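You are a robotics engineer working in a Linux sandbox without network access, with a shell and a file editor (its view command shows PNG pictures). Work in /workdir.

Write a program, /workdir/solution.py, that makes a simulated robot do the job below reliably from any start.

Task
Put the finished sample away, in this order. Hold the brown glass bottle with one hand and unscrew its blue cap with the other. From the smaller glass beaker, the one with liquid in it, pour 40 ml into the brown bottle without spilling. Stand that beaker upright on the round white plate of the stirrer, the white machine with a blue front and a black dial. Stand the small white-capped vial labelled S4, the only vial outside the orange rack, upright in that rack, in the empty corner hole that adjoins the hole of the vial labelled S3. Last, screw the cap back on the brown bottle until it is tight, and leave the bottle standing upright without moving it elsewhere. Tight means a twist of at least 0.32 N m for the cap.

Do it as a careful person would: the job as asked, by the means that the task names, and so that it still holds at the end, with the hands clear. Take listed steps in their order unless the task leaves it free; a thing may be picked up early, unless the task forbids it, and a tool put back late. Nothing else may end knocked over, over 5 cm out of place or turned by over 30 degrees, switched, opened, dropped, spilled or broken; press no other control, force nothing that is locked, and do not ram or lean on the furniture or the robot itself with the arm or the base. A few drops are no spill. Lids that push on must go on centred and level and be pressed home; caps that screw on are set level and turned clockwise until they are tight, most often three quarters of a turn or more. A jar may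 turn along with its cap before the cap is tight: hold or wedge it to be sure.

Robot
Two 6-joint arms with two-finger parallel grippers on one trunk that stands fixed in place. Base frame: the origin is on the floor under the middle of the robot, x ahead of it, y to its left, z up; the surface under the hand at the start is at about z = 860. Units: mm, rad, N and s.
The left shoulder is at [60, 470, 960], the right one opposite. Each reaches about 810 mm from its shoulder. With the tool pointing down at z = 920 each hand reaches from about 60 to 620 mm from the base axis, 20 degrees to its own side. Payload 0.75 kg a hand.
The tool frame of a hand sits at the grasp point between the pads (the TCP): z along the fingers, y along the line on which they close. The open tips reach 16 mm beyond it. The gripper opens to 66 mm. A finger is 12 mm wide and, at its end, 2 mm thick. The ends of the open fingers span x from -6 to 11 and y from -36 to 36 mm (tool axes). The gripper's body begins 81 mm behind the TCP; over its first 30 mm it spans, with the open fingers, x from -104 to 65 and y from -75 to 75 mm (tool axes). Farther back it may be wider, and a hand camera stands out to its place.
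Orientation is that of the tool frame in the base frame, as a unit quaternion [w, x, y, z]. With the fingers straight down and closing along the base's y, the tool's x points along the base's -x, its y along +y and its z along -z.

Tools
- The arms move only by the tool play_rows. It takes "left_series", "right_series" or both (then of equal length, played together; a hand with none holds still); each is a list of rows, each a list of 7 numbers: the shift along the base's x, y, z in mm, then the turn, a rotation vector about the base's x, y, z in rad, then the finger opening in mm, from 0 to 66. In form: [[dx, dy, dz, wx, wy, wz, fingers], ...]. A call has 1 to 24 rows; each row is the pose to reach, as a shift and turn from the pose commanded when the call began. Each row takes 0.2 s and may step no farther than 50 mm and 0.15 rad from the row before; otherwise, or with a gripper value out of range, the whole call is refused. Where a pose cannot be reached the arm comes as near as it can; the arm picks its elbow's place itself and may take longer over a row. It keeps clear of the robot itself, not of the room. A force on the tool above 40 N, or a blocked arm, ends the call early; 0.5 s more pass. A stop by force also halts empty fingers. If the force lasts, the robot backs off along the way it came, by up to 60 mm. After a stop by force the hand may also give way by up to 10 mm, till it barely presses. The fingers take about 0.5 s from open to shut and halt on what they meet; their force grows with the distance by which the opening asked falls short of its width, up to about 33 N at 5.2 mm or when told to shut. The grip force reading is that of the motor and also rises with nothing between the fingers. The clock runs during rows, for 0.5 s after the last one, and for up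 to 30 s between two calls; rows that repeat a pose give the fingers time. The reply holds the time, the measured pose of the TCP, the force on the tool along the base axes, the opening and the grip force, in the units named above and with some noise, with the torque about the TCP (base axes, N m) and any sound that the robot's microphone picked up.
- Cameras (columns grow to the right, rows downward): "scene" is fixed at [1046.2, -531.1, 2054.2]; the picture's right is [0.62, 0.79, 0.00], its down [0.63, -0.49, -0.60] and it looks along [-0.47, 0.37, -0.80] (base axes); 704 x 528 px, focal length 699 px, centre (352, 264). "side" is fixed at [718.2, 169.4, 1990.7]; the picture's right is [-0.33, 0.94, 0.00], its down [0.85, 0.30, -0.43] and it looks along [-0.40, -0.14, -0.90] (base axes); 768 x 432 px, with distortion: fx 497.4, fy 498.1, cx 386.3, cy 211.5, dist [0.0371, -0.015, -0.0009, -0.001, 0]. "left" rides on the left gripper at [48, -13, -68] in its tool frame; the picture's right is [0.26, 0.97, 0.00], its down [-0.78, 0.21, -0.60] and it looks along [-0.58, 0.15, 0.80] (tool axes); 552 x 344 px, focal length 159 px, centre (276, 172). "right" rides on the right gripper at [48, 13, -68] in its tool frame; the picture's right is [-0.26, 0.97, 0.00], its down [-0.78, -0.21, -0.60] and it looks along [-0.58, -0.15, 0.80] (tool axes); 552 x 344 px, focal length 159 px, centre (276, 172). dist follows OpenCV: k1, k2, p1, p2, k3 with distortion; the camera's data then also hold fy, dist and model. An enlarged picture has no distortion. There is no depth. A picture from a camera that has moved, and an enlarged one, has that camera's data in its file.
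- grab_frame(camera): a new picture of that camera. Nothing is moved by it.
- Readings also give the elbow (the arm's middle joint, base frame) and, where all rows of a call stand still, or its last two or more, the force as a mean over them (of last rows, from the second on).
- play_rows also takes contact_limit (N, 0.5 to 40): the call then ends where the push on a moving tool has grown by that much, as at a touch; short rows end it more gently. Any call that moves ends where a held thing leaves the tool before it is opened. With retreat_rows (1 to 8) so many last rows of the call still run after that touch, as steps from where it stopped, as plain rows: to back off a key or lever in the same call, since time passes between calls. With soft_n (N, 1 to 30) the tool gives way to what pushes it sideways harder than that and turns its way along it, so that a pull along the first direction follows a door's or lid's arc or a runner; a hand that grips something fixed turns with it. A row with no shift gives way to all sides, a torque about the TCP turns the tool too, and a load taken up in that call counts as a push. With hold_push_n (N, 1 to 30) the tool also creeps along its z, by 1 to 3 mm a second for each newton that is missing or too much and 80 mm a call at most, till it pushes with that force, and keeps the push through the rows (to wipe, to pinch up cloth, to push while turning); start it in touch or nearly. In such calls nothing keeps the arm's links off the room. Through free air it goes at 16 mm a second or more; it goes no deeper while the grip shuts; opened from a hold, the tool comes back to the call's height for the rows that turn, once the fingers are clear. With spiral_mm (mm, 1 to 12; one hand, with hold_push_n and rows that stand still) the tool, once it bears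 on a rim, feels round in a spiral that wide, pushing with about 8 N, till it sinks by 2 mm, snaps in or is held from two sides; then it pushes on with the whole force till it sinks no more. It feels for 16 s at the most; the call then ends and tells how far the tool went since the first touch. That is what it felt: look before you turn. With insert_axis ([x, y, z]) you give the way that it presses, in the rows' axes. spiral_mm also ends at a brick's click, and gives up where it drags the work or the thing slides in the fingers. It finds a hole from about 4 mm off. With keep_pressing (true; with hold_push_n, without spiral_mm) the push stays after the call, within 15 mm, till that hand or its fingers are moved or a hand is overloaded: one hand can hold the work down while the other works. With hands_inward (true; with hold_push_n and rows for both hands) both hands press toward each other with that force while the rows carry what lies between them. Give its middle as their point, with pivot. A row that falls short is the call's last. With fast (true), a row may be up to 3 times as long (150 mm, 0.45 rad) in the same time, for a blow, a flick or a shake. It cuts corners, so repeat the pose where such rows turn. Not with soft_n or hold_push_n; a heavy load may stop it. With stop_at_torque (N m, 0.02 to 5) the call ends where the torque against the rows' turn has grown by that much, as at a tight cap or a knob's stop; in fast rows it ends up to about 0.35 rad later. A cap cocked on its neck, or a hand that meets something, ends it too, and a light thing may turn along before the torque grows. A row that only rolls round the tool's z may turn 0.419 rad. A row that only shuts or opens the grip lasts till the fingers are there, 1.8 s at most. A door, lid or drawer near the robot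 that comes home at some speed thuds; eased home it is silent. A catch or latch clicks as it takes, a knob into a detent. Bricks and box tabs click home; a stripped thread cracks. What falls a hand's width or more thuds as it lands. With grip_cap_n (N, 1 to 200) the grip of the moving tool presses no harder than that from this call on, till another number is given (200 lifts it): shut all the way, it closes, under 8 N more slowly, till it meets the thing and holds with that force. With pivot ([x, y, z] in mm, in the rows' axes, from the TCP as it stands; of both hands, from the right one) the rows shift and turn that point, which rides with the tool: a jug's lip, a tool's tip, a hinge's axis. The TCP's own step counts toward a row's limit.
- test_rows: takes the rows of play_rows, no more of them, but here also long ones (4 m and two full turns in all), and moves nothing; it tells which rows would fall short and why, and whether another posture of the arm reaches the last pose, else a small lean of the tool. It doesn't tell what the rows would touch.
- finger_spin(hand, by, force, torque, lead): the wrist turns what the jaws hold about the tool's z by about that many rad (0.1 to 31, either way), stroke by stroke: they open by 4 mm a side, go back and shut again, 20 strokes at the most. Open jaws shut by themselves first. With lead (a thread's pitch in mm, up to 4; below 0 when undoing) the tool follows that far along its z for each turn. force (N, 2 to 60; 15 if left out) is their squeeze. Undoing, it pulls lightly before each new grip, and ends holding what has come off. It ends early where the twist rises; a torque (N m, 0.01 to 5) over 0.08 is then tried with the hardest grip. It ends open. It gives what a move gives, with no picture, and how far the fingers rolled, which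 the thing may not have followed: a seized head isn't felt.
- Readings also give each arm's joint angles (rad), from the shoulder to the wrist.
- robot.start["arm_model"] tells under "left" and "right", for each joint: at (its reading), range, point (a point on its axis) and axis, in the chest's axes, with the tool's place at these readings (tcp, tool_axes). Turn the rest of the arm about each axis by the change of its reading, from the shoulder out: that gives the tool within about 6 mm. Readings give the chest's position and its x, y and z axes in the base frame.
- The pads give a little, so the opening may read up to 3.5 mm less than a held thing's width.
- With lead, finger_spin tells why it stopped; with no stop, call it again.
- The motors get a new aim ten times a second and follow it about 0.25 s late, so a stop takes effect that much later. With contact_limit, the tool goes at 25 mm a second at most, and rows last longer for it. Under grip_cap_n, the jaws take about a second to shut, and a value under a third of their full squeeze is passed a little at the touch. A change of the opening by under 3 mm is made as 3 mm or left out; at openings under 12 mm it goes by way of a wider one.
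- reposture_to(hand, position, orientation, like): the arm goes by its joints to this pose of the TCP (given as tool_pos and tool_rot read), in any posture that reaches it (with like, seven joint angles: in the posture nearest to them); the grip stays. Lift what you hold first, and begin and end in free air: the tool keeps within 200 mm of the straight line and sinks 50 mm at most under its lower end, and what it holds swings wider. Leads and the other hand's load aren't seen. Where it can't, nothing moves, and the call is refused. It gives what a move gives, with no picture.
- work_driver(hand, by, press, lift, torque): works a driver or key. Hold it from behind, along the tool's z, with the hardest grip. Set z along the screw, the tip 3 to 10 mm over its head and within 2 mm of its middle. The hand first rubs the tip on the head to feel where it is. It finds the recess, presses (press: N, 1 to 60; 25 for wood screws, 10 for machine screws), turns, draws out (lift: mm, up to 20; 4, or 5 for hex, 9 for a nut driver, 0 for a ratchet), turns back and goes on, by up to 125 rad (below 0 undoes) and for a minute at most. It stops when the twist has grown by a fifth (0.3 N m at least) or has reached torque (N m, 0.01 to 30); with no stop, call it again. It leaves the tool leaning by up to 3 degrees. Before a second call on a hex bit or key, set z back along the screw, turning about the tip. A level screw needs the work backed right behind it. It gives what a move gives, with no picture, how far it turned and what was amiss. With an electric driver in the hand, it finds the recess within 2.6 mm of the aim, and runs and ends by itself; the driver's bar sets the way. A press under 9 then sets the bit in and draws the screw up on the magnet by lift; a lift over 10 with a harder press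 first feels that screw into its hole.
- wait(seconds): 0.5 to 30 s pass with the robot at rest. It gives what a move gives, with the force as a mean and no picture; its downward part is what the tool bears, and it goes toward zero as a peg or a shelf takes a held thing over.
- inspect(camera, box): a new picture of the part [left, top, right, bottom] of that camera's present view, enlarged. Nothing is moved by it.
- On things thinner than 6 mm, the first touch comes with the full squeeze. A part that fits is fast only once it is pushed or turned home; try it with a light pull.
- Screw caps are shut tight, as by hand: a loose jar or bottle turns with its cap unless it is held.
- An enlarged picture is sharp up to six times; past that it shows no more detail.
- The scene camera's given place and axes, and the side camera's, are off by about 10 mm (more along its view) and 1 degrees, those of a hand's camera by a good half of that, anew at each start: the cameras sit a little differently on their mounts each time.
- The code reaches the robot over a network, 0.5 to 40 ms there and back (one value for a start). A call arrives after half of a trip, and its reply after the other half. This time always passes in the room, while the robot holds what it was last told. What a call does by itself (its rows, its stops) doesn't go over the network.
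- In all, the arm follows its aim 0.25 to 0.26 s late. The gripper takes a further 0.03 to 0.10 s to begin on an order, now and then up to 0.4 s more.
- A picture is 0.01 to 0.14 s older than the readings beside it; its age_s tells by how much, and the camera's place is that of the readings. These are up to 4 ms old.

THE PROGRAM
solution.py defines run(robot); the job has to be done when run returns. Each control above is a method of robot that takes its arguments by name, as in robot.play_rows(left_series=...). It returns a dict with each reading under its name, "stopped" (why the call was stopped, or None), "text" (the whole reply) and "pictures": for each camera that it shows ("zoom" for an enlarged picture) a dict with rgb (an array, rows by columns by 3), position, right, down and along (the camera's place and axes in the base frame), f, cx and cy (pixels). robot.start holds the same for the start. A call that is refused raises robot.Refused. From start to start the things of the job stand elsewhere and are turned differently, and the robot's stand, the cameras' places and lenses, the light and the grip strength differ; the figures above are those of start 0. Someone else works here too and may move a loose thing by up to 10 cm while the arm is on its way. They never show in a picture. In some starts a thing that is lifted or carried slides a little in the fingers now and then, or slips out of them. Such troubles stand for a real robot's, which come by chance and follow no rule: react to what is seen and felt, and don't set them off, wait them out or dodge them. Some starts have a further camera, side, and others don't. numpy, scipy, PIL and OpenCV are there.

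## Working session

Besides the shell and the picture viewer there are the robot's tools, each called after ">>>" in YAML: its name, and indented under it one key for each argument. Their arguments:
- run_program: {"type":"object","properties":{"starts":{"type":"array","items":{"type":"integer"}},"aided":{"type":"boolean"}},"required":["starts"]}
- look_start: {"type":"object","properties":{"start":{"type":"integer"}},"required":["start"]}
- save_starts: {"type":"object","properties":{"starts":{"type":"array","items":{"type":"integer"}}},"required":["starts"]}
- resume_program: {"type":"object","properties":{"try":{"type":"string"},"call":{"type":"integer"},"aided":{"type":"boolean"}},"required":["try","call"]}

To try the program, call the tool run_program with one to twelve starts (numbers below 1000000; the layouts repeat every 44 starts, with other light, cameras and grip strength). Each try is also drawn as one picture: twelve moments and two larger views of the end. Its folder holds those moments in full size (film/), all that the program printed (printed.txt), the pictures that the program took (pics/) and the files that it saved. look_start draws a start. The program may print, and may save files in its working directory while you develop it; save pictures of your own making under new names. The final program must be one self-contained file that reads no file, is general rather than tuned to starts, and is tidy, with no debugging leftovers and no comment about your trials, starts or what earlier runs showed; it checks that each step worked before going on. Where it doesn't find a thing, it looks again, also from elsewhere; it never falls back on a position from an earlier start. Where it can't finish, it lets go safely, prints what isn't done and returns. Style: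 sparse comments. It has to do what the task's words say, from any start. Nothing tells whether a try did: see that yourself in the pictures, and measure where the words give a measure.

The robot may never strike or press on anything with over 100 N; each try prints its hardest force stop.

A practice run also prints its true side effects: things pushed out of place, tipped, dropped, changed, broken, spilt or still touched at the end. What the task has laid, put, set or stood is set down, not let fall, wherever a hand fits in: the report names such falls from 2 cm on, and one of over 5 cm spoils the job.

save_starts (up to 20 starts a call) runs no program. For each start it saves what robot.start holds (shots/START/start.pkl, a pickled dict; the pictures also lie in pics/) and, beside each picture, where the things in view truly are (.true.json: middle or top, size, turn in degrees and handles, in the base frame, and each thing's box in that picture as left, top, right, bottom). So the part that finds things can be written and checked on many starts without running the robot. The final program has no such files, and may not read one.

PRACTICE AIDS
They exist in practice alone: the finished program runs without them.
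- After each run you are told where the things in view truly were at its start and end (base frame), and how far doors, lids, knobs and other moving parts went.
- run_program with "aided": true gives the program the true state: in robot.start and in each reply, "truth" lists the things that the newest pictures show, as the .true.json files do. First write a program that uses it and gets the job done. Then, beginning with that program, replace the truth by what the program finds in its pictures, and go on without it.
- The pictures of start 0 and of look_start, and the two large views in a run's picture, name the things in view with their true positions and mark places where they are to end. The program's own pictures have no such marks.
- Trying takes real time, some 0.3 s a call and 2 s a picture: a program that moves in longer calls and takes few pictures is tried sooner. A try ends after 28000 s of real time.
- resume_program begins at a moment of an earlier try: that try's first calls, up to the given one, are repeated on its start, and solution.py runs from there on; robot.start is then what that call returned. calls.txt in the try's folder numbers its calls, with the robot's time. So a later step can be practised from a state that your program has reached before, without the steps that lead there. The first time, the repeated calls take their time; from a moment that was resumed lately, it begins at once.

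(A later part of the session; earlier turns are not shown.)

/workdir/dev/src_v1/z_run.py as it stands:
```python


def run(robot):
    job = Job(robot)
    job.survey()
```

```bash
cd /workdir && cat src/h_beaker.py src/i_vial.py src/z_run.py
```

```text
class Pouring:
    """The right hand pours in stages, reading the beaker's level on the bench between them."""

    WANTED, GRIP, PITCH, SLIDE = 40.0, 38.0, np.radians(35), 13.0

    def __init__(self, job):
        self.job, self.hand, self.beaker, self.bottle = job, job.right, job.beaker, job.bottle
        self.full = self.spout = None
        self.offset = 0.0

    def viewpoints(self, heading):
        place = at(self.beaker.place, 0)
        return [(facing(heading, 1.45), place + 125 * UP + 10 * level(heading)),
                (facing(heading, 1.0), place + 112 * UP - 48 * level(heading))]

    def grasp_way(self, heading, place):
        R = facing(heading, self.PITCH)
        return [(R, place + self.GRIP * UP - back * level(heading) + up * UP) for back, up in ((60, 35), (45, 12), (20, 4), (0, 0))]

    def plan_look(self):
        toward = bearing(self.beaker.place - self.hand.base)
        return self.hand.best([(abs(swerve), self.viewpoints(toward + swerve)) for swerve in np.arange(-1.2, 1.3, 0.2)], width=OPEN)

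    def measure(self):
        """How much is in the beaker, by two pictures from the hand and one from the scene camera."""
        self.hand.fingers(OPEN, rest=0)
        views, = self.job.inspect(self.hand, self.beaker, self.plan_look)
        place, amounts = self.beaker.place, []
        for view in [self.job.bench.zoom(self.beaker.middle(), 55)] + views:
            if self.beaker.confirm(view):
                amounts.append(self.beaker.content(view))
                if view is views[0]:
                    self.spout = self.beaker.spout(view)
        self.beaker.place = place
        amounts = [amount for amount in amounts if amount is not None]
        if not amounts:
            raise Failed('the level in the beaker does not show')
        return float(np.median(amounts))

    def pouring(self, side, direction, tilt, up=0.0):
        """Axes and foot of the beaker when it pours over the rim at this side of the hand, into this direction."""
        axes = turn(tilt * np.cross(UP, level(direction))) @ rot_z(direction - side)
        lip = at(self.bottle.place, Bottle.MOUTH + 7 + min(25, 11 / np.tan(max(tilt, 0.1))) + up) - 6 * level(direction)
        return axes, lip - axes @ (Beaker.RIM * level(side) + Beaker.HEIGHT * UP)

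    def plan_pour(self):
        """Heading of the grasp, side of the rim to pour over (clear of the spout) and direction to pour in."""
        hand, place = self.hand, self.beaker.place
        toward, onward = bearing(place - hand.base), bearing(self.bottle.place - hand.base)
        seat = facing(0, self.PITCH)
        plans = []
        for side in np.arange(-1.0, 1.1, 0.25):
            ways = []
            for direction in onward + side + np.arange(-1.2, 1.3, 0.15):
                tipped = [self.pouring(side, direction, tilt) for tilt in (0.6, 0.9, 1.2, 1.47)]
                ways.append((0.5 * abs(direction - side - onward) + 0.8 * abs(side),
                             [(axes @ seat, foot + self.GRIP * axes[:, 2]) for axes, foot in tipped], direction))
            grasps = [(abs(swerve), self.grasp_way(toward + swerve, place), toward + swerve) for swerve in np.arange(-0.9, 1.0, 0.15)
                      if abs(wrap(toward + swerve + side - self.spout)) > 0.8]
            try:
                first, _, heading = hand.cheapest(grasps, [self.beaker], OPEN)
                second, _, direction = hand.cheapest(ways, [self.beaker], 52)
            except Failed:
                continue
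            plans.append((first + second, heading, side, direction))
        if not plans:
            raise Failed('there is no room to pour')
        return min(plans)[1:]

    def lift(self, heading):
        """Grasp the beaker and lift it a little."""
        hand, beaker = self.hand, self.beaker
        way = self.grasp_way(heading, beaker.place)
        hand.go(*way[0], speed=120)
        if not beaker.confirm(hand.look(beaker.middle(), beaker.size())):
            raise Failed('the beaker is no longer where it was')
        way = self.grasp_way(heading, beaker.place)
        hand.reach(*way[1])
        hand.settle(*way[1], across=2.0, height=3.0, tries=3)
        hand.reach(*way[3], speed=45)
        hand.settle(*way[3], across=1.2, height=2.0)
        hand.shut(beaker.name, 48, 56)
        hand.take(beaker, heading, self.GRIP)
        hand.reach(*hand.carrying(rot_z(heading), beaker.place + 40 * UP))
        hand.review(self.SLIDE)

    def back_off(self, heading):
        R, p = self.hand.pose()
        self.hand.reach(R, p - 48 * level(heading) + 24 * UP)
        self.hand.reach(R, p - 65 * level(heading) + 60 * UP, speed=100)

    def check_bottle(self):
        """The bottle has to show, through the beaker or to the scene camera, where it was measured."""
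        bottle = self.bottle
        for look in (self.hand.look, self.job.bench.zoom):
            place, _, share = fit([look(bottle.middle(), bottle.size())], bottle.edges, bottle.place, reaches=(8, 4, 2, 1.3))
            if share[0] > 0.25 and apart(place, bottle.place) < 7:
                return
        raise Failed('the bottle is not seen under the beaker')

    def tip(self, side, direction, start, end):
        """Tilt the beaker slowly over the bottle's mouth and back; gives the tilt reached, or None if it has slid."""
        hand, tilt = self.hand, start

        def pose(tilt, up=0.0):
            return hand.carrying(*self.pouring(side, direction, tilt, up))

        hand.go(*pose(0.5, 20), speed=140)
        hand.review(self.SLIDE)
        self.check_bottle()
        try:
            hand.along([pose(0.5 + s * (start - 0.5), 20 - 20 * s) for s in hand.eased(8)])
            slid = None
            for ahead in (0.33, 0.22, 0.12, 0.05, 0.0):
                if ahead and end - ahead < tilt + 0.04:
                    continue
                before, slid = slid, hand.review(self.SLIDE)
                if slid != before:
                    lip = hand.seat[1] + hand.seat[0] @ (Beaker.RIM * level(side) + Beaker.HEIGHT * UP)
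                    hand.line(*pose(tilt), speed=25)
                    hand.settle(*pose(tilt), across=1.5, height=2.5, point=lip, tries=4)
                goal = end - ahead - (0.017 if slid else 0)
                hand.along([pose(a) for a in np.linspace(tilt, goal, int(abs(goal - tilt) / 0.008) + 2)[1:]], rest=2)
                tilt = goal
            hand.call('wait', seconds=5)
            return None if hand.review() else np.arccos(hand.carried()[0][2, 2])
        finally:
            hand.along([pose(tilt + s * (0.5 - tilt), 20 * s ** 2) for s in hand.eased(10)])

    def pour(self):
        hand, reached = self.hand, None
        self.job.look_at(hand, self.bottle)
        for _ in range(6):
            content = self.measure()
            self.full = content if self.full is None else self.full
            missing = self.WANTED - (self.full - content)
            if missing < 1.5:
                return print(f'Poured {self.full - content:.1f} ml.')
            if reached is not None:
                self.offset = np.clip(reached - Beaker.tilt_for(content), -0.07, 0.07)
            aim = content - (missing - 7 if missing > 20 else missing - 0.3)
            heading, side, direction = self.plan_pour()
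            self.lift(heading)
            reached = self.tip(side, direction, Beaker.tilt_for(content) + self.offset - 0.1, Beaker.tilt_for(aim) + self.offset)
            home = hand.home[1]
            hand.go(*hand.carrying(rot_z(heading), home + 40 * UP), speed=140)
            hand.put(heading, home)
            self.back_off(heading)
        raise Failed('the amount is not right yet')

    def carry_to_plate(self):
        hand, job, plate = self.hand, self.job, self.job.plate
        job.look_at(hand, plate)
        job.inspect(hand, self.beaker, self.plan_look)
        home = self.beaker.place
        toward = bearing(home - hand.base)
        _, heading = hand.best([(abs(swerve), self.grasp_way(toward + swerve, home), toward + swerve)
                                for swerve in np.arange(-0.9, 1.0, 0.15)], [self.beaker], OPEN)
        self.lift(heading)
        hand.reach(*hand.carrying(rot_z(heading), home + 135 * UP), speed=100)
        heading, foot = bearing(plate.place - hand.base), plate.place + Plate.TOP * UP
        axes = rot_z(heading)
        hand.go(*hand.carrying(axes, foot + 65 * UP - 170 * level(heading)), speed=140)
        hand.review(self.SLIDE)
        hand.reach(*hand.carrying(axes, foot + 45 * UP - 30 * level(heading)), speed=90)
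        hand.put(heading, foot)
        self.back_off(heading)
        hand.reach(facing(heading, 0.9), hand.pose()[1] - 30 * level(heading) + 30 * UP, speed=100)

    def stand(self):
        plate = self.job.plate
        if apart(self.beaker.place, plate.place) > 60:
            self.carry_to_plate()
        self.job.verify(self.hand, self.beaker, plate.place + Plate.TOP * UP, 35)


class Racking:
    """The left hand, camera on top, stands the vial in the rack."""

    GRIP, SLIDE = 58.0, 3.0

    def __init__(self, job):
        self.job, self.hand, self.vial, self.rack = job, job.left, job.vial, job.rack
        self.hole = self.pitch = None

    def plan_read(self):
        hand, rack = self.hand, self.rack
        ahead = bearing(rack.axes[:, 0])
        return hand.best([(abs(swerve + 0.3) + (back - 90) / 100, [(facing(ahead + swerve, 1.0), at(rack.place - back * level(ahead + swerve), 135))])
                          for swerve in np.arange(-0.7, 0.3, 0.2) for back in (90, 120, 150)])

    def choose_hole(self):
        """The back corner behind the front corner's vial that reads S3."""
        (view,), = self.job.inspect(self.hand, self.rack, self.plan_read)
        view = self.hand.look(self.rack.place + self.rack.axes @ [-21, 0, 40], 50)
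        leads = {}
        for y in (-42, 42):
            one, _, three = label_scores(view, self.rack.hole((-21, y)) - Rack.FLOOR * UP)
            leads[y] = three - one
        if abs(leads[42] - leads[-42]) < 0.1:
            raise Failed('the labels in the rack cannot be read')
        self.hole = 21, max(leads, key=leads.get)

    def tool(self, heading, pitch, foot):
        return facing(heading, pitch, np.pi), foot + self.GRIP * UP - 7 * level(heading)

    def plan_insert(self):
        hand, foot = self.hand, self.rack.hole(self.hole)
        toward = bearing(foot - hand.base)
        options = [(3 * (0.9 - pitch) + abs(swerve - 0.2), [self.tool(toward + swerve, pitch, foot + h * UP) for h in (72, 30)], toward + swerve, pitch)
                   for pitch in np.arange(0.5, 0.91, 0.1) for swerve in (-0.3, -0.2, 0.2, 0.3)]
        poses, heading, pitch = hand.best(options, width=30)
        return poses[:1], heading, pitch

    def plan_pick(self):
        hand, foot = self.hand, at(self.vial.place, 0)
        toward = bearing(foot - hand.base)
        options = [(abs(swerve - 0.2), [self.tool(toward + swerve, self.pitch, foot + h * UP - b * level(toward + swerve)) for h, b in ((45, 20), (25, 10), (0, 0))],
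                    toward + swerve) for swerve in np.r_[-1.2:-0.15:0.15, 0.2:1.3:0.15]]
        poses, heading = hand.best(options, [self.vial], 46)
        return poses[:1], heading

    def pick(self):
        hand = self.hand
        hand.rise()
        hand.fingers(46, rest=0)
        _, heading = self.job.inspect(hand, self.vial, self.plan_pick)
        R, p = self.tool(heading, self.pitch, self.vial.place)
        hand.reach(R, p, speed=40)
        hand.settle(R, p, across=1.0, height=1.5)
        hand.shut(self.vial.name, 25, 32)
        self.vial.confirm(hand.look(self.vial.place + 60 * UP, 25))
        hand.take(self.vial, heading, 54)
        hand.reach(R, p + 30 * UP)
        hand.review(self.SLIDE)

    def insert(self, inward):
        """Lower the vial into its hole, trying a little nearer and farther if it meets the rack's top."""
        hand, axes, foot = self.hand, rot_z(inward), self.rack.hole(self.hole)
        hand.go(*hand.carrying(axes, foot + 72 * UP))
        hand.hover(axes, foot + 66 * UP, across=2.0, height=4, tries=3)
        hand.review(self.SLIDE)
        hand.reach(*hand.carrying(axes, foot + 30 * UP), speed=30)
        self.rack.confirm(hand.look(self.rack.middle(), 90))
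        for shift in (0, 2.5, -2.5):
            foot = self.rack.hole(self.hole) + shift * level(inward)
            hand.review(self.SLIDE)
            hand.hover(axes, foot + 28 * UP, across=0.7)
            if hand.ease(axes, foot - 5 * UP) < 15:
                hand.let_go(37)
                R, p = hand.pose()
                return hand.reach(R, p + 35 * UP - 10 * level(inward), speed=40)
            hand.ease(axes, foot + 29 * UP)
        hand.reach(*hand.carrying(axes, foot + 60 * UP), speed=30)
        raise Failed('the vial does not go into its hole')

    def stow(self):
        if self.hole is None:
            self.choose_hole()
        if self.rack.gap(self.vial.place[None]) > 0:
            _, inward, self.pitch = self.job.inspect(self.hand, self.rack, self.plan_insert)
            self.pick()
            self.insert(inward)
        foot = self.rack.hole(self.hole)
        self.vial.place = foot
        self.job.verify(self.hand, self.vial, foot, 6)


def attempt(job, name, step, tries=7):
    """Do a step, starting it anew after a trouble; tells whether it is done."""
    for _ in range(tries):
        try:
            step()
            return True
        except Exception as trouble:
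            print(f'Trouble in {name}: {trouble}.')
            if not (job.withdraw() or job.withdraw()):
                break
    return False


def run(robot):
    job = Job(robot)
    caps, pouring, racking = CapWork(job), Pouring(job), Racking(job)
    steps = [('finding the things', job.survey), ('opening the bottle', caps.open), ('pouring 40 ml', pouring.pour),
             ('standing the beaker on the stirrer', pouring.stand), ('standing vial S4 in the rack', racking.stow),
             ('closing the bottle', caps.close)]
    for k, (name, step) in enumerate(steps):
        if not attempt(job, name, step):
            print('Not done: ' + ', '.join(name for name, _ in steps[k:]) + '.')
            return
    print('All done.')
```

```bash
cd /workdir && cat src/c_fit.py src/d_things.py
```

```text
def tones(rgb, floor=15):
    """Colours on a scale on which a step of 1 is about one percent."""
    return 100 * np.log(rgb.astype(np.float32) + floor)


def brightness(rgb):
    return tones(rgb).mean(2)


def darkness(rgb):
    return -brightness(rgb)


def blueness(rgb):
    return 1.5 * tones(rgb, 80) @ np.float32([-1, 0, 1])


def orangeness(rgb):
    return tones(rgb) @ np.float32([1.3, 0, -1])


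def wetness(rgb):
    return tones(rgb) @ np.float32([-2.3, 0.9, 0.9])


def streaks(rgb):
    """The direction of the slope of brightness, as a vector at twice its angle."""
    grey = cv2.GaussianBlur(brightness(rgb), (0, 0), 0.6)
    x, y = cv2.Sobel(grey, -1, 1, 0) / 8, cv2.Sobel(grey, -1, 0, 1) / 8
    a, b, power = (cv2.GaussianBlur(image, (0, 0), 1.0) for image in (x * x - y * y, 2 * x * y, x * x + y * y))
    return np.dstack([a, b]) / (power + 4)[..., None]


def ring(radius, z, n=72):
    a = np.arange(n) * 2 * np.pi / n
    return np.c_[radius * np.cos(a), radius * np.sin(a), np.full(n, float(z))]


def rectangle(middle, size, z, n=12):
    s, o = (np.arange(n) + 1) / (n + 1) - 0.5, np.full(n, 0.5)
    return np.c_[middle[0] + size[0] * np.r_[s, o, -s, -o], middle[1] + size[1] * np.r_[-o, s, o, -s], np.full(4 * n, float(z))]


class Edge:
    """A contour of a thing: a step down in a signal from inside to outside, or a line of some width."""

    def __init__(self, points, signal, contrast, width=0.0, hull=False, either=False, keep=None):
        self.cloud, self.signal, self.contrast = np.vstack(points), signal, contrast
        self.width, self.hull, self.either, self.keep = width, hull, either, keep

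    def points(self, project):
        if not self.hull:
            return self.cloud
        uv = project(self.cloud)
        hull = cv2.convexHull(uv.astype(np.float32), returnPoints=False).ravel()
        hull = np.r_[hull, hull[0]]
        way = np.r_[0, np.cumsum(np.linalg.norm(np.diff(uv[hull], axis=0), axis=1))]
        stops = np.linspace(0, way[-1], 90, endpoint=False)
        return np.column_stack([np.interp(stops, way, self.cloud[hull, k]) for k in range(3)])

    def strength(self, inner, on, outer):
        if not self.width:
            return np.abs(inner - outer) if self.either else inner - outer
        ridge = on - 0.7 * np.maximum(inner, outer) - 0.3 * np.minimum(inner, outer)
        return np.maximum(ridge, 0.7 * np.minimum(inner, outer) + 0.3 * np.maximum(inner, outer) - on) if self.either else ridge

    def seek(self, view, place, reach):
        """Where the contour lies in a view, up to reach mm off: points, pixels, normals per mm, count of points in view."""
        points = self.points(lambda cloud: view.project(place(cloud)))
        uv = view.project(place(points))
        scale = view.f / max(view.depth(place(points)).mean(), 20)
        soft = max(1.0, 0.35 * scale * self.width if self.width else 0.1 * scale * reach)
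        along = np.roll(uv, -1, 0) - np.roll(uv, 1, 0)
        out = along[:, ::-1] * [1, -1] / np.maximum(np.linalg.norm(along, axis=1, keepdims=True), 1e-6)
        out *= np.sign(((uv - uv.mean(0)) * out).sum())
        n = int(2 * (reach * scale + 6 * soft))
        steps = np.arange(-n, n + 1) / 2
        spots = uv[:, None] + steps[:, None] * out[:, None]
        values = sum(view.sample(view.signal(self.signal), spots + k * along[:, None] / 8) for k in (-1, 0, 1)) / 3
        values = cv2.GaussianBlur(values, (2 * int(6 * soft) + 1, 1), 2 * soft, borderType=cv2.BORDER_REPLICATE)
        gap = int(round((5 if self.width else 3) * soft))
        score = self.strength(np.roll(values, gap, 1), values, np.roll(values, -gap, 1))
        peak = (score >= np.roll(score, 1, 1)) & (score >= np.roll(score, -1, 1)) & (np.abs(steps) <= reach * scale + 0.5)
        merit = np.tanh(score / (4 * self.contrast)) * (1 - 0.5 * (steps / (reach * scale + 1)) ** 2)
        k = np.where(peak, merit, -2).argmax(1)
        a, b, c = (score[np.arange(len(k)), k + d] for d in (-1, 0, 1))
        shown = view.inside(uv, 3) & (True if self.keep is None else self.keep(points))
        good = shown & peak.any(1) & (b > self.contrast)
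        offset = steps[k] + 0.25 * (a - c) / np.minimum(a + c - 2 * b, -1e-6)
        return points[good], (uv + offset[:, None] * out)[good], out[good] / scale, shown.sum()

    def alignment(self, view, axes, feet):
        """For each foot, how well the contour runs along the picture's lines. One seen edge-on counts less."""
        points = self.points(lambda cloud: view.project(feet.mean(0) + cloud @ axes.T))
        uv = view.project(feet[:, None] + points @ axes.T)
        x, y = (np.roll(uv, -1, 1) - np.roll(uv, 1, 1)).transpose(2, 0, 1)
        a, b = view.sample(view.signal(streaks), uv).transpose(2, 0, 1)
        length = np.hypot(x, y) + 1e-6
        along = (a * (y * y - x * x) - 2 * b * x * y) / length ** 2 * view.inside(uv, 1)
        width = np.abs((uv[..., 0] * y - uv[..., 1] * x).sum(1)) / length.sum(1)
        return along[:, slice(None) if self.keep is None else self.keep(points)].mean(1) * np.minimum(1, 0.6 + width / 20)


STANDING = (10, 10, 1, 1e-5, 1e-5, 1e-5)


def tamed(misses):
    return 0.5 * np.sign(misses) * np.sqrt(np.log1p(misses ** 2))


def fit(views, edges, p, R=np.eye(3), spread=STANDING, reaches=(6, 3, 1.5)):
    """Fit a thing's pose to its edges; gives its place, its axes and the share of the edges found in each view."""
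    p0, spread, x = np.array(p, float), np.array(spread, float), np.zeros(6)

    def placed(y, points):
        return p0 + y[:3] + points @ (turn(y[3:]) @ R).T

    def misses(y):
        return [((views[i].project(placed(y, points)) - uv) * out).sum(1) for i, points, uv, out, _ in found]

    for reach in reaches:
        found = [(i, *edge.seek(view, lambda points: placed(x, points), reach)) for i, view in enumerate(views) for edge in edges]
        x = least_squares(lambda y: np.r_[tamed(np.concatenate(misses(y)) * 4 / reach), y / spread], x,
                          x_scale=spread, max_nfev=25).x
    share = np.zeros((2, len(views)))
    for m, (i, *_, n) in zip(misses(x), found):
        share[:, i] += (np.abs(m) < 0.5 * reaches[-1]).sum(), n
    return p0 + x[:3], turn(x[3:]) @ R, share[0] / np.maximum(share[1], 30)


class Plane:
    """A level grid on which pictures are laid to search them for things of known height."""

    def __init__(self, low, high, step=1.5):
        self.step = step
        self.xy = np.dstack(np.meshgrid(np.arange(low[0], high[0], step), np.arange(low[1], high[1], step), indexing='ij'))

    def lay(self, view, signal, height):
        """A view's signal on the grid at this height, and where it is in view and sharp."""
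        points = np.dstack([self.xy, np.full(self.xy.shape[:2], BENCH + height)])
        uv = view.project(points)
        blur = ((points - view.p) ** 2).sum(2) / max(view.p[2] - BENCH - height, 1) / view.f
        return view.sample(view.signal(signal), uv), view.inside(uv, 1) & (view.depth(points) > 10) & (blur < 6)

    def circles(self, view, radius, height, signal, contrast, line=False):
        """For each place, the share of a circle round it that shows in the view."""
        flat, valid = self.lay(view, signal, height)
        flat = cv2.GaussianBlur(flat, (0, 0), 0.7)
        edge = Edge([ring(radius, height)], signal, contrast, width=line)

        def moved(image, d):
            shift = np.float32([[1, 0, -d[1] / self.step], [0, 1, -d[0] / self.step]])
            return cv2.warpAffine(image, shift, image.shape[::-1], borderMode=cv2.BORDER_REPLICATE)

        total = np.zeros_like(flat)
        for out in ring(1, 0, 20):
            across = np.cross(UP, out)
            smooth = (moved(flat, 2 * across) + moved(flat, -2 * across)) / 2
            gap = out * (3 if line else 2)
            strength = edge.strength(moved(smooth, -gap), smooth, moved(smooth, gap))
            total += moved(np.clip(strength / contrast, -0.5, 1) * valid, radius * out) / 20
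        return total

    def peaks(self, score, count=3, gap=30):
        """The best places and their scores."""
        score, found = score.copy(), []
        for _ in range(count):
            best = np.unravel_index(score.argmax(), score.shape)
            found.append((at(self.xy[best], 0), float(score[best])))
            score[np.linalg.norm(self.xy - self.xy[best], axis=2) < gap] = -1
        return found

    def search(self, views, circles, count=3):
        """The places at which most views show these circles."""
        shares = np.sort([sum(self.circles(view, *circle) for circle in circles) for view in views], axis=0)
        return self.peaks(shares[-max(2, len(views) // 4):].mean(0), count)


class Thing:
    """Something that stands on the bench: its outline as (radius, height) steps, its looks and its place."""

    name, outline, circles, edges = '', [], [], []
    spread = (10, 10, 2, 1e-5, 1e-5, 1e-5)
    likely, certain = 0.45, 0.4
    sway = 1e-5

    def __init__(self, place=None):
        self.place, self.axes = place, np.eye(3)

    def middle(self):
        return self.place + self.outline[-1][1] / 2 * UP

    def size(self):
        return float(np.hypot(self.outline[0][0], self.outline[-1][1] / 2)) + 10

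    def gap(self, points):
        """Distance from the nearest of these points."""
        d = points - self.place
        out = np.hypot(d[:, 0], d[:, 1])
        return min(float(np.hypot(np.maximum(out - r, 0), np.maximum(d[:, 2] - h, 0)).min()) for r, h in self.outline)

    def search(self, plane, views, taken=()):
        """Look for it all over a plane."""
        for place, score in plane.search(views, self.circles, 8):
            if score > self.likely and all(other.gap(place[None]) > 0 for other in taken):
                self.place = place
                return True
        return False

    def confirm(self, view, height=0.0):
        """Measure its place in a close picture, if it stands where it was thought to."""
        place, axes, share = fit([view], self.edges, at(self.place, height), self.axes, self.spread, (8, 4, 2, 1.3))
        if share[0] < self.certain or abs(place[2] - BENCH - height) > 7:
            return False
        self.place, self.axes = place, axes
        return True

    def follow(self, view, axes, foot):
        """Its axes and foot between the fingers, from a view in the tool's frame and what they last were."""
        seen, turned, share = fit([view], self.edges, foot, axes, (4, 0.7, 4, 1e-5, self.sway, 1e-5), (8, 4, 2, 1.3))
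        return (turned, seen) if share[0] > 0.8 * self.certain else (axes, foot)


def cap_edge(foot, keep=None):
    return Edge([ring(23.7, foot), ring(23.7, foot + 25), ring(23.1, foot + 26)], blueness, 15, hull=True, keep=keep)


class Cap(Thing):
    name, outline = 'blue cap', [(23.5, 26)]
    circles, edges = [(23, 26, blueness, 25)], [cap_edge(0)]
    sway = 0.1
    SEATED, LOOSE = 116.0, 120.0

    @staticmethod
    def from_below(view, foot):
        """Foot and tilt of a cap that is about at this foot, seen from under its rim."""
        near = level(bearing(view.p - foot))
        edges = [cap_edge(0, lambda p: p[:, 2] > 2), Edge([ring(23.5, 0, 90)], darkness, 8, keep=lambda p: p @ near > 12)]
        fits = [fit([view], edges, foot + up * UP, spread=(3, 3, 5, 0.03, 0.03, 1e-5), reaches=(6, 3, 1.5, 1.0)) for up in (-6, 0, 6)]
        foot, axes, share = max(fits, key=lambda found: found[2][0])
        if share[0] < 0.4:
            raise Failed('the cap does not show over the bottle')
        return foot, np.arccos(min(axes[2, 2], 1))


class Bottle(Thing):
    name = 'brown bottle'
    MOUTH = 136.0
    BODY = [Edge([ring(35, 3), ring(35, 88), ring(17.5, 113)], darkness, 15, hull=True, keep=lambda p: p[:, 2] < 110)]
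    NECK = [Edge([ring(17.5, 113), ring(17.5, MOUTH)], darkness, 12, hull=True, keep=lambda p: p[:, 2] > 116)]
    likely = 0.8

    def __init__(self):
        super().__init__()
        self.wear_cap(True)

    def wear_cap(self, capped):
        self.capped = capped
        self.outline = [(35, 92), (28, 106), (23.5, 146) if capped else (17.5, self.MOUTH)]
        self.edges = self.BODY + ([cap_edge(Cap.SEATED)] if capped else self.NECK)
        self.circles = [(35, 88, darkness, 30), (23, 142, blueness, 25) if capped else (35, 2, darkness, 30)]

    def confirm(self, view, height=0.0):
        """Also notes, by the colour of its top, whether it wears the cap."""
        capped, top = self.capped, view.project(self.place + ring(8, 130, 12))
        if view.inside(top).all():
            self.wear_cap(np.median(view.sample(view.signal(blueness), top[None])) > 25)
        found = super().confirm(view, height)
        if not found:
            self.wear_cap(capped)
        return found


class Beaker(Thing):
    name, outline = 'small beaker', [(28, 71)]
    RIM, BORE, HEIGHT, FLOOR = 26.2, 24.5, 70.0, 1.5
    ML_PER_MM = np.pi * BORE ** 2 / 1000
    circles = [(26, 70, darkness, 6, True)]
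    edges = [Edge([ring(RIM, HEIGHT)], darkness, 6, width=1.3),
             Edge([ring(24.6, 0.3), ring(25.7, 2), ring(25.7, 66)], darkness, 4, width=0.8, hull=True, keep=lambda p: p[:, 2] < 60)]
    likely, certain = 0.38, 0.35

    def follow(self, view, axes, foot):
        """Clear glass has faint edges, so every way of sliding is tried: turn, drop, depth, side shift, side lean."""
        def seat(x):
            swing = turn(np.radians([x[4], x[0], 0]))
            up = swing @ axes[:, 2]
            return swing @ axes, swing @ foot - np.outer(x[1], up) + np.outer(x[2], np.cross([0, 1, 0], up)) + [0, x[3], 0]

        def misfit(x):
            aligned = np.mean([edge.alignment(view, *seat(x)) for edge in self.edges], axis=0)
            return 4e-5 * x[0] ** 2 + 0.0012 * x[2] ** 2 + 0.004 * (x[3] ** 2 + x[4] ** 2) - aligned

        def refined(x):
            return minimize(lambda y: misfit(y)[0], x, method='Nelder-Mead',
                            options=dict(initial_simplex=np.vstack([x, x + np.eye(5)]), xatol=0.1, fatol=1e-3))

        drops, depths = np.mgrid[-9:42, -9:10].reshape(2, -1)
        turns = np.arange(-46, 19, 2)
        misfits = np.array([misfit([a, drops, depths, 0, 0]) for a in turns])
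        i, j = np.unravel_index(misfits.argmin(), misfits.shape)
        best = refined(np.array([turns[i], drops[j], depths[j], 0, 0], float))
        if best.fun > min(-0.25, misfit(np.zeros(5))[0] - 0.08) or (abs(best.x[0]) < 3 and norm(best.x[1:3]) < 3):
            return axes, foot
        turned, feet = seat(best.x)
        return turned, feet[0]

    def content(self, view):
        """Millilitres by the liquid's surface, or None if it does not show."""
        levels = np.arange(3, 62, 0.25)
        uv = view.project(self.place + ring(self.BORE, 0, 90) + levels[:, None, None] * UP)
        out = (np.roll(uv, -1, 1) - np.roll(uv, 1, 1))[..., ::-1] * [1, -1]
        out *= np.sign(((uv - uv.mean(1, keepdims=True)) * out).sum((1, 2), keepdims=True))
        out *= 0.8 * view.f / view.depth(self.middle()) / np.linalg.norm(out, axis=2, keepdims=True)
        wet = cv2.GaussianBlur(view.signal(wetness), (0, 0), 1.0)
        score = np.tanh((view.sample(wet, uv - out) - view.sample(wet, uv + out)) / 15).mean(1)
        best = score.argmax()
        if score[best] < 0.3:
            return None
        weight = np.maximum(score - 0.6 * score[best], 0) * (np.abs(levels - levels[best]) < 3)
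        return float(weight @ levels / weight.sum() - self.FLOOR) * self.ML_PER_MM

    def spout(self, view):
        """Bearing of the spout in a picture from above."""
        bearings, span = np.radians(np.arange(0, 360, 5.0)), np.radians(np.linspace(-12, 12, 9))
        dark = cv2.GaussianBlur(view.signal(darkness), (0, 0), 0.3 * view.f / view.depth(self.place + self.HEIGHT * UP))
        a = bearings[:, None] + span

        def shade(r):
            return view.sample(dark, view.project(self.place + np.dstack([r * np.cos(a), r * np.sin(a), 0 * a + self.HEIGHT])))

        def line(r):
            return np.tanh((shade(r) - (shade(r - 2.2) + shade(r + 2.2)) / 2) / 25).mean(1)

        return bearings[np.argmax(line(self.RIM + 3 - 7.8 * np.abs(span)) - line(self.RIM))]

    @classmethod
    def tilt_for(cls, content):
        """The tilt at which this much stays in the beaker."""
        x = (np.arange(200) / 100 - 0.995) * cls.BORE
        tilts = np.radians(np.arange(88, 5, -0.25))[:, None]
        depth = np.maximum(cls.HEIGHT - cls.FLOOR - (cls.BORE - x) * np.tan(tilts) + 1.3 / np.cos(tilts), 0)
        return float(np.interp(content, depth @ np.sqrt(cls.BORE ** 2 - x ** 2) * cls.BORE / 50000, tilts[:, 0]))


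class Vial(Thing):
    name, outline = 'vial S4', [(15, 60)]
    circles = [(14.7, 60, brightness, 8)]
    edges = [Edge([ring(14.7, 60)], brightness, 5, either=True)]
    likely, certain = 0.65, 0.6


class Plate(Thing):
    TOP = 70.0
    name, outline = "stirrer's plate", [(100, TOP)]
    circles = [(67, TOP, brightness, 6)]
    edges = [Edge([ring(67.2, TOP - 6.5), ring(67.2, TOP)], brightness, 3, hull=True, either=True)]


class Rack(Thing):
    """Its x points to the back, away from the robot."""

    name, outline = 'orange rack', [(83, 65)]
    HOLES = [(x, y) for x in (-21, 21) for y in (-42, 0, 42)]
    TOP, FLOOR = 26.0, 4.0
    edges = [Edge([rectangle((0, 0), (94, 136), TOP, 30)], orangeness, 20)] + [
        Edge([rectangle(hole, (32, 32), 26, 6)], darkness, 6) for hole in HOLES]
    spread = (10, 10, 2, 1e-5, 1e-5, 0.1)
    likely, certain = 0.3, 0.25

    def hole(self, xy):
        return self.place + self.axes @ [*xy, self.FLOOR]

    def gap(self, points):
        d = np.abs((points - self.place) @ self.axes) - [47, 68, self.TOP]
        vials = [Vial(self.hole(hole)).gap(points) for hole in self.HOLES]
        return min(float(np.linalg.norm(np.maximum(d, 0), axis=1).min()), *vials)

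    def search(self, plane, views, taken=()):
        """Look for an orange rectangle of its size."""
        votes, count = 0, 0
        for view in views:
            flat, valid = plane.lay(view, orangeness, 22)
            if valid.any():
                orange = (flat > np.median(flat[valid]) + 70) & valid
                votes += cv2.morphologyEx(orange.astype(np.uint8), cv2.MORPH_CLOSE, np.ones((31, 31))) * valid
                count += valid.astype(int)
        share = (votes / np.maximum(count, 3)).astype(np.float32)
        s = np.arange(-66, 67) * plane.step
        found = []
        for heading in np.radians(np.arange(-88, 90, 4)):
            x, y = np.abs(np.dstack(np.meshgrid(s, s, indexing='ij')) @ rot_z(heading)[:2, :2]).transpose(2, 0, 1)
            inside = (x < 47) & (y < 68)
            around = (x < 62) & (y < 83) & ~inside
            score = cv2.filter2D(share, -1, (inside / inside.sum() - around / around.sum()).astype(np.float32))
            found.append((*plane.peaks(score, 1)[0], heading))
        place, score, heading = max(found, key=lambda entry: entry[1])
        if score > self.likely:
            self.place, self.axes = place, rot_z(heading)
        return score > self.likely


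def label_scores(view, foot):
    """How well the label of a vial reads as S1, S2 and S3."""
    a, z = np.meshgrid(bearing(view.p - foot) + np.arange(-20, 20, 0.25) / 14, np.arange(49, 25, -0.25))
    flat = view.sample(view.signal(darkness), view.project(foot + np.dstack([14 * np.cos(a), 14 * np.sin(a), z])))

    def ink(image):
        return cv2.GaussianBlur(image, (0, 0), 1.5) - cv2.GaussianBlur(image, (0, 0), 6)

    scores = []
    for digit in '123':
        best = -1
        for scale in (0.9, 1.0, 1.1):
            text = np.zeros((120, 160), np.uint8)
            cv2.putText(text, 'S', (12, 100), cv2.FONT_HERSHEY_SIMPLEX, 3.7, 255, 9)
            cv2.putText(text, digit, (86, 100), cv2.FONT_HERSHEY_SIMPLEX, 2.6, 255, 9)
            text = cv2.resize(text, None, fx=scale / 2, fy=0.5, interpolation=cv2.INTER_AREA).astype(np.float32)
            best = max(best, cv2.matchTemplate(ink(flat), ink(text), cv2.TM_CCOEFF_NORMED).max())
        scores.append(float(best))
    return scores
```

```bash
cd /workdir && cat dev/inst.py dev/harness.py exp/f1.py tools/build.sh tools/l.sh; cat dev/dbg.py
```

```text
import inspect as _insp, traceback
G={}
def drawfit(v,edges,p,R=np.eye(3),reach=1.5,scale=1.0):
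    im=cv2.resize(v.rgb,None,fx=scale,fy=scale,interpolation=cv2.INTER_CUBIC).copy(); place=lambda c:p+c@R.T
    def dots(uv,col,r):
        for q in uv*scale-.5:
            if abs(q).max()<5000: cv2.circle(im,(int(q[0]*16),int(q[1]*16)),r,col,-1,cv2.LINE_AA,4)
    for e in edges:
        dots(v.project(place(e.points(lambda c:v.project(place(c))))),(255,0,0),12)
        dots(e.seek(v,place,reach)[1],(0,255,0),12)
    return im
def say(*a):
    r=G['r']; print('[%d t%.0f]'%(r.n,r.last.get('t',0)),*a,flush=True,file=G.setdefault('f',None) or G.update(f=open('log.txt','a')) or G['f'])
def who(k=2,n=2): return '<'.join(f.function for f in _insp.stack()[k:k+n])
TN={'Bottle':('lab bottle',68),'Cap':('cap',13),'Beaker':('small beaker',36),'Vial':('sample vial',28),'Plate':('stirrer plate',70)}
def true_of(name):
    t=G['r'].truth.get(name)
    if name=='sample vial': t=G['r'].vial
    return None if t is None else np.array(t.get('centre',t.get('top')),float)
_fit=fit
def fit(views,edges,p,R=np.eye(3),*a,**k):
    out=_fit(views,edges,p,R,*a,**k)
    fr=_insp.stack()[1]; me=fr.frame.f_locals.get('self'); w=who(2,3); cl=type(me).__name__
    if cl=='NoneType': cl='Cap'
    if cl=='CapWork': cl='Cap' if edges[0].signal is blueness else 'Bottle'
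    if cl=='Pouring': cl='Bottle'
    if cl=='Racking': cl='Vial'
    e=''
    if cl in TN and 'follow' not in w and true_of(TN[cl][0]) is not None: e='err %s'%(out[0]+out[1][:,2]*TN[cl][1]-true_of(TN[cl][0]))
    say('fit',cl,w,'sh',' '.join('%.2f'%s for s in out[2]),out[0]-[0,0,BENCH],'moved',out[0]-p,'tilt%.1f'%np.degrees(np.arccos(min(1,out[1][2,2]))),e)
    G['k']=G.get('k',0)+1; name='f%03d_%d_%s'%(G['r'].n,G['k'],cl)
    cv2.imwrite(name+'.jpg',drawfit(views[-1],edges,out[0],out[1])[...,::-1])
    if G.get('keep'):
        v=copy.copy(views[-1]); v.signals={}; v.fit=(p,R,out); keep(name,v)
    return out
_play=Arm.play
def _p(self,aims,grip=None,**o):
    s=_play(self,aims,grip,**o)
    if s or extra(self.reply)[1:] or G.get('verbose'): say(self.side,who(3,4),'stop:',s,*ft(self),'w%.1f'%self.width,self.pose()[1]-[0,0,BENCH],extra(self.reply))
    return s
Arm.play=_p
def watch(cls,name,after):
    f=getattr(cls,name)
    def g(self,*a,**k):
        out=f(self,*a,**k); m=after(self,out,*a); m and say(cls.__name__+'.'+name,m); return out
    setattr(cls,name,g)
def fmt(*a): return ' '.join('%.2f'%x if isinstance(x,(float,np.floating)) else str(x) for x in a)
def light(job):
    for v in [job.bench.given,job.bench.overview]+[s[1] for s in job.bench.sightings]: v.signals.clear()
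    for s in job.bench.sightings: s[1].rgb=s[1].rgb[:1,:1].copy()


import pickle, os, time, sys
np.set_printoptions(precision=1,suppress=True,linewidth=200)
class Log:
    def __init__(s,robot):
        s.r=robot; s.start=robot.start; s.Refused=robot.Refused; s.n=0; s.last=robot.start; s.truth={}
        s.add('start',{},robot.start)
    def add(s,n,kw,o):
        o2=dict(o); o2['pictures']={c:{k:v for k,v in p.items() if k!='rgb'} for c,p in o.get('pictures',{}).items()}
        for t in o.get('truth',[])[::-1]: s.truth[t['name']]=t
        s.vial=s.truth.get('sample vial')
        with open('log.pkl','ab') as f: pickle.dump(dict(call=n,kw=kw,out=o2,n=s.n),f)
    def __getattr__(s,n):
        if n.startswith('__'): raise AttributeError(n)
        def f(**kw):
            o=getattr(s.r,n)(**kw); s.n+=1; s.add(n,kw,o)
            if 'left_tool_pos' in o: s.last=o
            return o
        return f
class _P(pickle.Pickler):
    def persistent_id(s,o):
        if isinstance(o,Log): return 'robot'
        if isinstance(o,Edge):
            for k,e in enumerate(Bottle.BODY+Bottle.NECK):
                if o is e: return 'edg:%d'%k
        if isinstance(o,(type,type(save))) and o.__name__ in globals() and globals()[o.__name__] is o and o.__module__==__name__: return 'cls:'+o.__name__
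class _U(pickle.Unpickler):
    def persistent_load(s,i): return s.robot if i=='robot' else (Bottle.BODY+Bottle.NECK)[int(i[4:])] if i[:3]=='edg' else globals()[i[4:]]
def save(r,name,obj):
    with open(name+'.st','wb') as f: _P(f).dump((r.n,obj))
def restore(r,path):
    with open('/workdir/runs/'+path+'.st' if path[0]!='/' else path,'rb') as f:
        u=_U(f); u.robot=r; n,obj=u.load()
    if r is not None: r.n=n
    return obj
def keep(name,view):
    with open(name+'.vw','wb') as f: _P(f).dump((0,view))
def shot(name,view): cv2.imwrite(name+'.png',view.rgb[...,::-1]); keep(name,view)
def tr(r,*names):
    r.grab_frame(camera='scene')
    return ' '.join('%s %s y%d t%d'%(n[:6],[int(x) for x in r.truth[n]['centre']],r.truth[n]['yaw'],r.truth[n]['tilt']) for n in names)
def ft(a): return np.r_[a.reply[a.side+'_ft_force']],'T%+.2f'%a.reply[a.side+'_ft_torque'][2]
def extra(o): return [l for l in o['text'].split('\n') if not l.startswith(('left_','right_','chest','t:')) and 'joints allow' not in l]
watch(Hand,'shut',lambda s,o,*a:fmt(s.side,a[0],s.width,s.pose()[1]-[0,0,BENCH]))
watch(Hand,'ease',lambda s,o,*a:fmt(who(3,1),o,*ft(s),s.carried()[1]-[0,0,BENCH]))
watch(CapWork,'stroke',lambda s,o,*a:fmt(a[0],s.heading(),*ft(s.turner),'tw',s.twist(),s.turner.pose()[1]-[0,0,BENCH],'hw',s.holder.width,(o or '')[:60]) if s.turner.grip==0 else None)
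watch(CapWork,'hold',lambda s,o,*a:fmt(s.holder.side,s.pitch,*s.ends,'w',s.holder.width))
watch(CapWork,'tighten',lambda s,o,*a:G.update(tw=round(s.twist(),2),screwed=round(s.screwed,1)) or fmt(s.screwed,s.twist()))
watch(Beaker,'content',lambda s,o,*a:fmt(o))
watch(Pouring,'plan_pour',lambda s,o,*a:fmt(*o,'spout',s.spout))
watch(Pouring,'tip',lambda s,o,*a:fmt(*np.degrees(a[2:]),o and np.degrees(o),'offset',np.degrees(s.offset)))
watch(Pouring,'measure',lambda s,o,*a:G.setdefault('ml',[]).append(round(o,1)) or fmt(o))
watch(Racking,'choose_hole',lambda s,o,*a:fmt(s.hole,s.rack.hole(s.hole)))
watch(Bench,'calibrate',lambda s,o,*a:fmt(sum(x[0] is a[0] for x in s.sightings)))
watch(Job,'search',lambda s,o,*a:print('searched',a[1].name,G['r'].n) or fmt(a[1].name,a[1].place))
watch(Bottle,'confirm',lambda s,o,*a:fmt(o,s.capped,'blue',np.median(a[0].sample(a[0].signal(blueness),a[0].project(s.place+ring(8,130,12))[None]))))
_review=Hand.review
def review(s,limit=np.inf):
    old=s.seat; look=s.look; box=[]
    s.look=lambda *a:box.append(look(*a)) or box[-1]
    try: return _review(s,limit)
    finally:
        del s.look
        cl=type(s.load).__name__; ax,foot=s.carried(); t=G['r'].truth.get(TN[cl][0]); e=''
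        if cl=='Vial': t=G['r'].vial
        if t: e=fmt('err',foot+ax[:,2]*TN[cl][1]-t['centre'],'tilt',np.degrees(np.arccos(min(1,ax[2,2]))),t.get('tilt'))
        say('review',cl,who(2,2),'same' if s.seat[1] is old[1] else fmt('NEW turn',np.degrees(turn_of(s.seat[0]@s.first_seat[0].T)),'foot',s.seat[1]-s.first_seat[1]),e)
        if cl=='Beaker':
            v=box[0]; v.signals={}; v.tool=s.pose(); v.seat=old; v.truth=t; name='f%03d_r_Beaker'%G['r'].n; keep(name,v)
            cv2.imwrite(name+'.jpg',drawfit(v,s.load.edges,foot,ax)[...,::-1])
Hand.review=review
RESUME=None
def run(robot):
    r=G['r']=Log(robot); G['keep']=True
    if RESUME: k0,(job,caps,pouring,racking)=restore(r,RESUME)
    else: k0=0; job=Job(r); caps,pouring,racking=CapWork(job),Pouring(job),Racking(job)
    def survey():
        job.survey(); say(*[fmt(t.name,t.place) for t in job.things])
    steps=[survey,caps.open,pouring.pour,pouring.stand,racking.stow,caps.close]
    for k,step in list(enumerate(steps))[k0:]:
        say('=====',k,step.__name__)
        for _ in range(5):
            try: step(); break
            except Exception as e:
                say(traceback.format_exc()); print('FAIL',step.__name__,r.n,repr(e))
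                if not isinstance(e,Failed): return
                if not (job.withdraw() or job.withdraw()): return
        else: return
        light(job); save(r,'s%d'%(k+1),(k+1,(job,caps,pouring,racking)))
    print('DONE',G.get('ml'),G.get('tw'),G.get('screwed'))
#!/bin/bash
# build.sh [exp]: with an experiment file -> dev build; without -> final build
cd /workdir
cat src/[a-y]_*.py dev/harness.py > dev/prog.py
if [ -n "$1" ]; then cat dev/prog.py dev/inst.py exp/$1.py > solution.py; else cat src/[a-z]_*.py > solution.py; fi
python3 -m py_compile solution.py
#!/bin/bash
# l.sh run from to [pattern]
awk -v a=$2 -v b=$3 '/^\[/{n=substr($1,2)+0} n>=a&&n<=b' /workdir/runs/$1/log.txt | grep -v '^  \|^$\|^Traceback\|from_below<sight_cap.* sh 0.[0-5]' | grep -E "${4:-.}" | sed 's/stopped in row/row/; s/; the commanded pose is now the measured one//; s/CapWork\.//; s/Hand\.//; s/  */ /g; s/\[ /[/g' | cut -c1-${W:-170}
import sys; sys.path.insert(0,'/workdir/dev')
from prog import *
import prog, glob
def view(path):
    with open(path if path[0]=='/' else '/workdir/runs/'+path+'.vw','rb') as f:
        u=prog._U(f); u.robot=None; v=u.load()[1]; v.signals={}; return v
def logs(run):
    out=[]
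    with open('/workdir/runs/'+run+'/log.pkl','rb') as f:
        while True:
            try: out.append(pickle.load(f))
            except EOFError: return out
def circ(c,r,n=90):
    a=np.linspace(0,2*np.pi,n); return np.array(c)+r*np.c_[np.cos(a),np.sin(a),0*a]
def overlay(v,curves,scale=1,col=(255,0,0)):
    im=cv2.resize(v.rgb,None,fx=scale,fy=scale,interpolation=cv2.INTER_CUBIC).copy()
    for c in curves:
        for p in v.project(c)*scale-.5: 
            if abs(p).max()<5000: cv2.circle(im,(int(p[0]*16),int(p[1]*16)),10,col,-1,cv2.LINE_AA,4)
    return im
def show(ims,cols=3,w=640,out='/workdir/v/a.png'):
    ims=[cv2.resize(i,(w,int(i.shape[0]*w/i.shape[1])),interpolation=cv2.INTER_AREA) for i in ims]; h=max(i.shape[0] for i in ims)
    W=np.zeros((h*((len(ims)+cols-1)//cols),w*min(cols,len(ims)),3),np.uint8)
    for k,i in enumerate(ims): W[k//cols*h:k//cols*h+i.shape[0],k%cols*w:k%cols*w+w]=i if i.ndim==3 else i[...,None]
    cv2.imwrite(out,W[...,::-1])
DS=[2,3,5,11,13,14,16,19,25,31,35]
def data(s):
    b,L,R,D=restore(None,'020_start%d/data'%s); A={'left':L,'right':R}
    def fresh(v): v.signals={}; return v
    for a,v in D['cal']: fresh(v)
    D['views']=[fresh(v.placed(*A[a].eye(v.q))) for a,v in D['cal']]+[fresh(b.overview)]
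    for k in ('ks','br','bl','rack','vial','label'):
        if k in D: fresh(D[k])
    for v in D['k']: fresh(v)
    return b,L,R,D
def drawfit(v,edges,p,R=np.eye(3),reach=1.5,scale=1.5):
    im=cv2.resize(v.rgb,None,fx=scale,fy=scale,interpolation=cv2.INTER_CUBIC).copy(); place=lambda c:p+c@R.T
    def dots(uv,col,r):
        for q in uv*scale-.5:
            if abs(q).max()<5000: cv2.circle(im,(int(q[0]*16),int(q[1]*16)),r,col,-1,cv2.LINE_AA,4)
    for e in edges:
        dots(v.project(place(e.points(lambda c:v.project(place(c))))),(255,0,0),14)
        dots(e.seek(v,place,reach)[1],(0,255,0),14)
    return im
```

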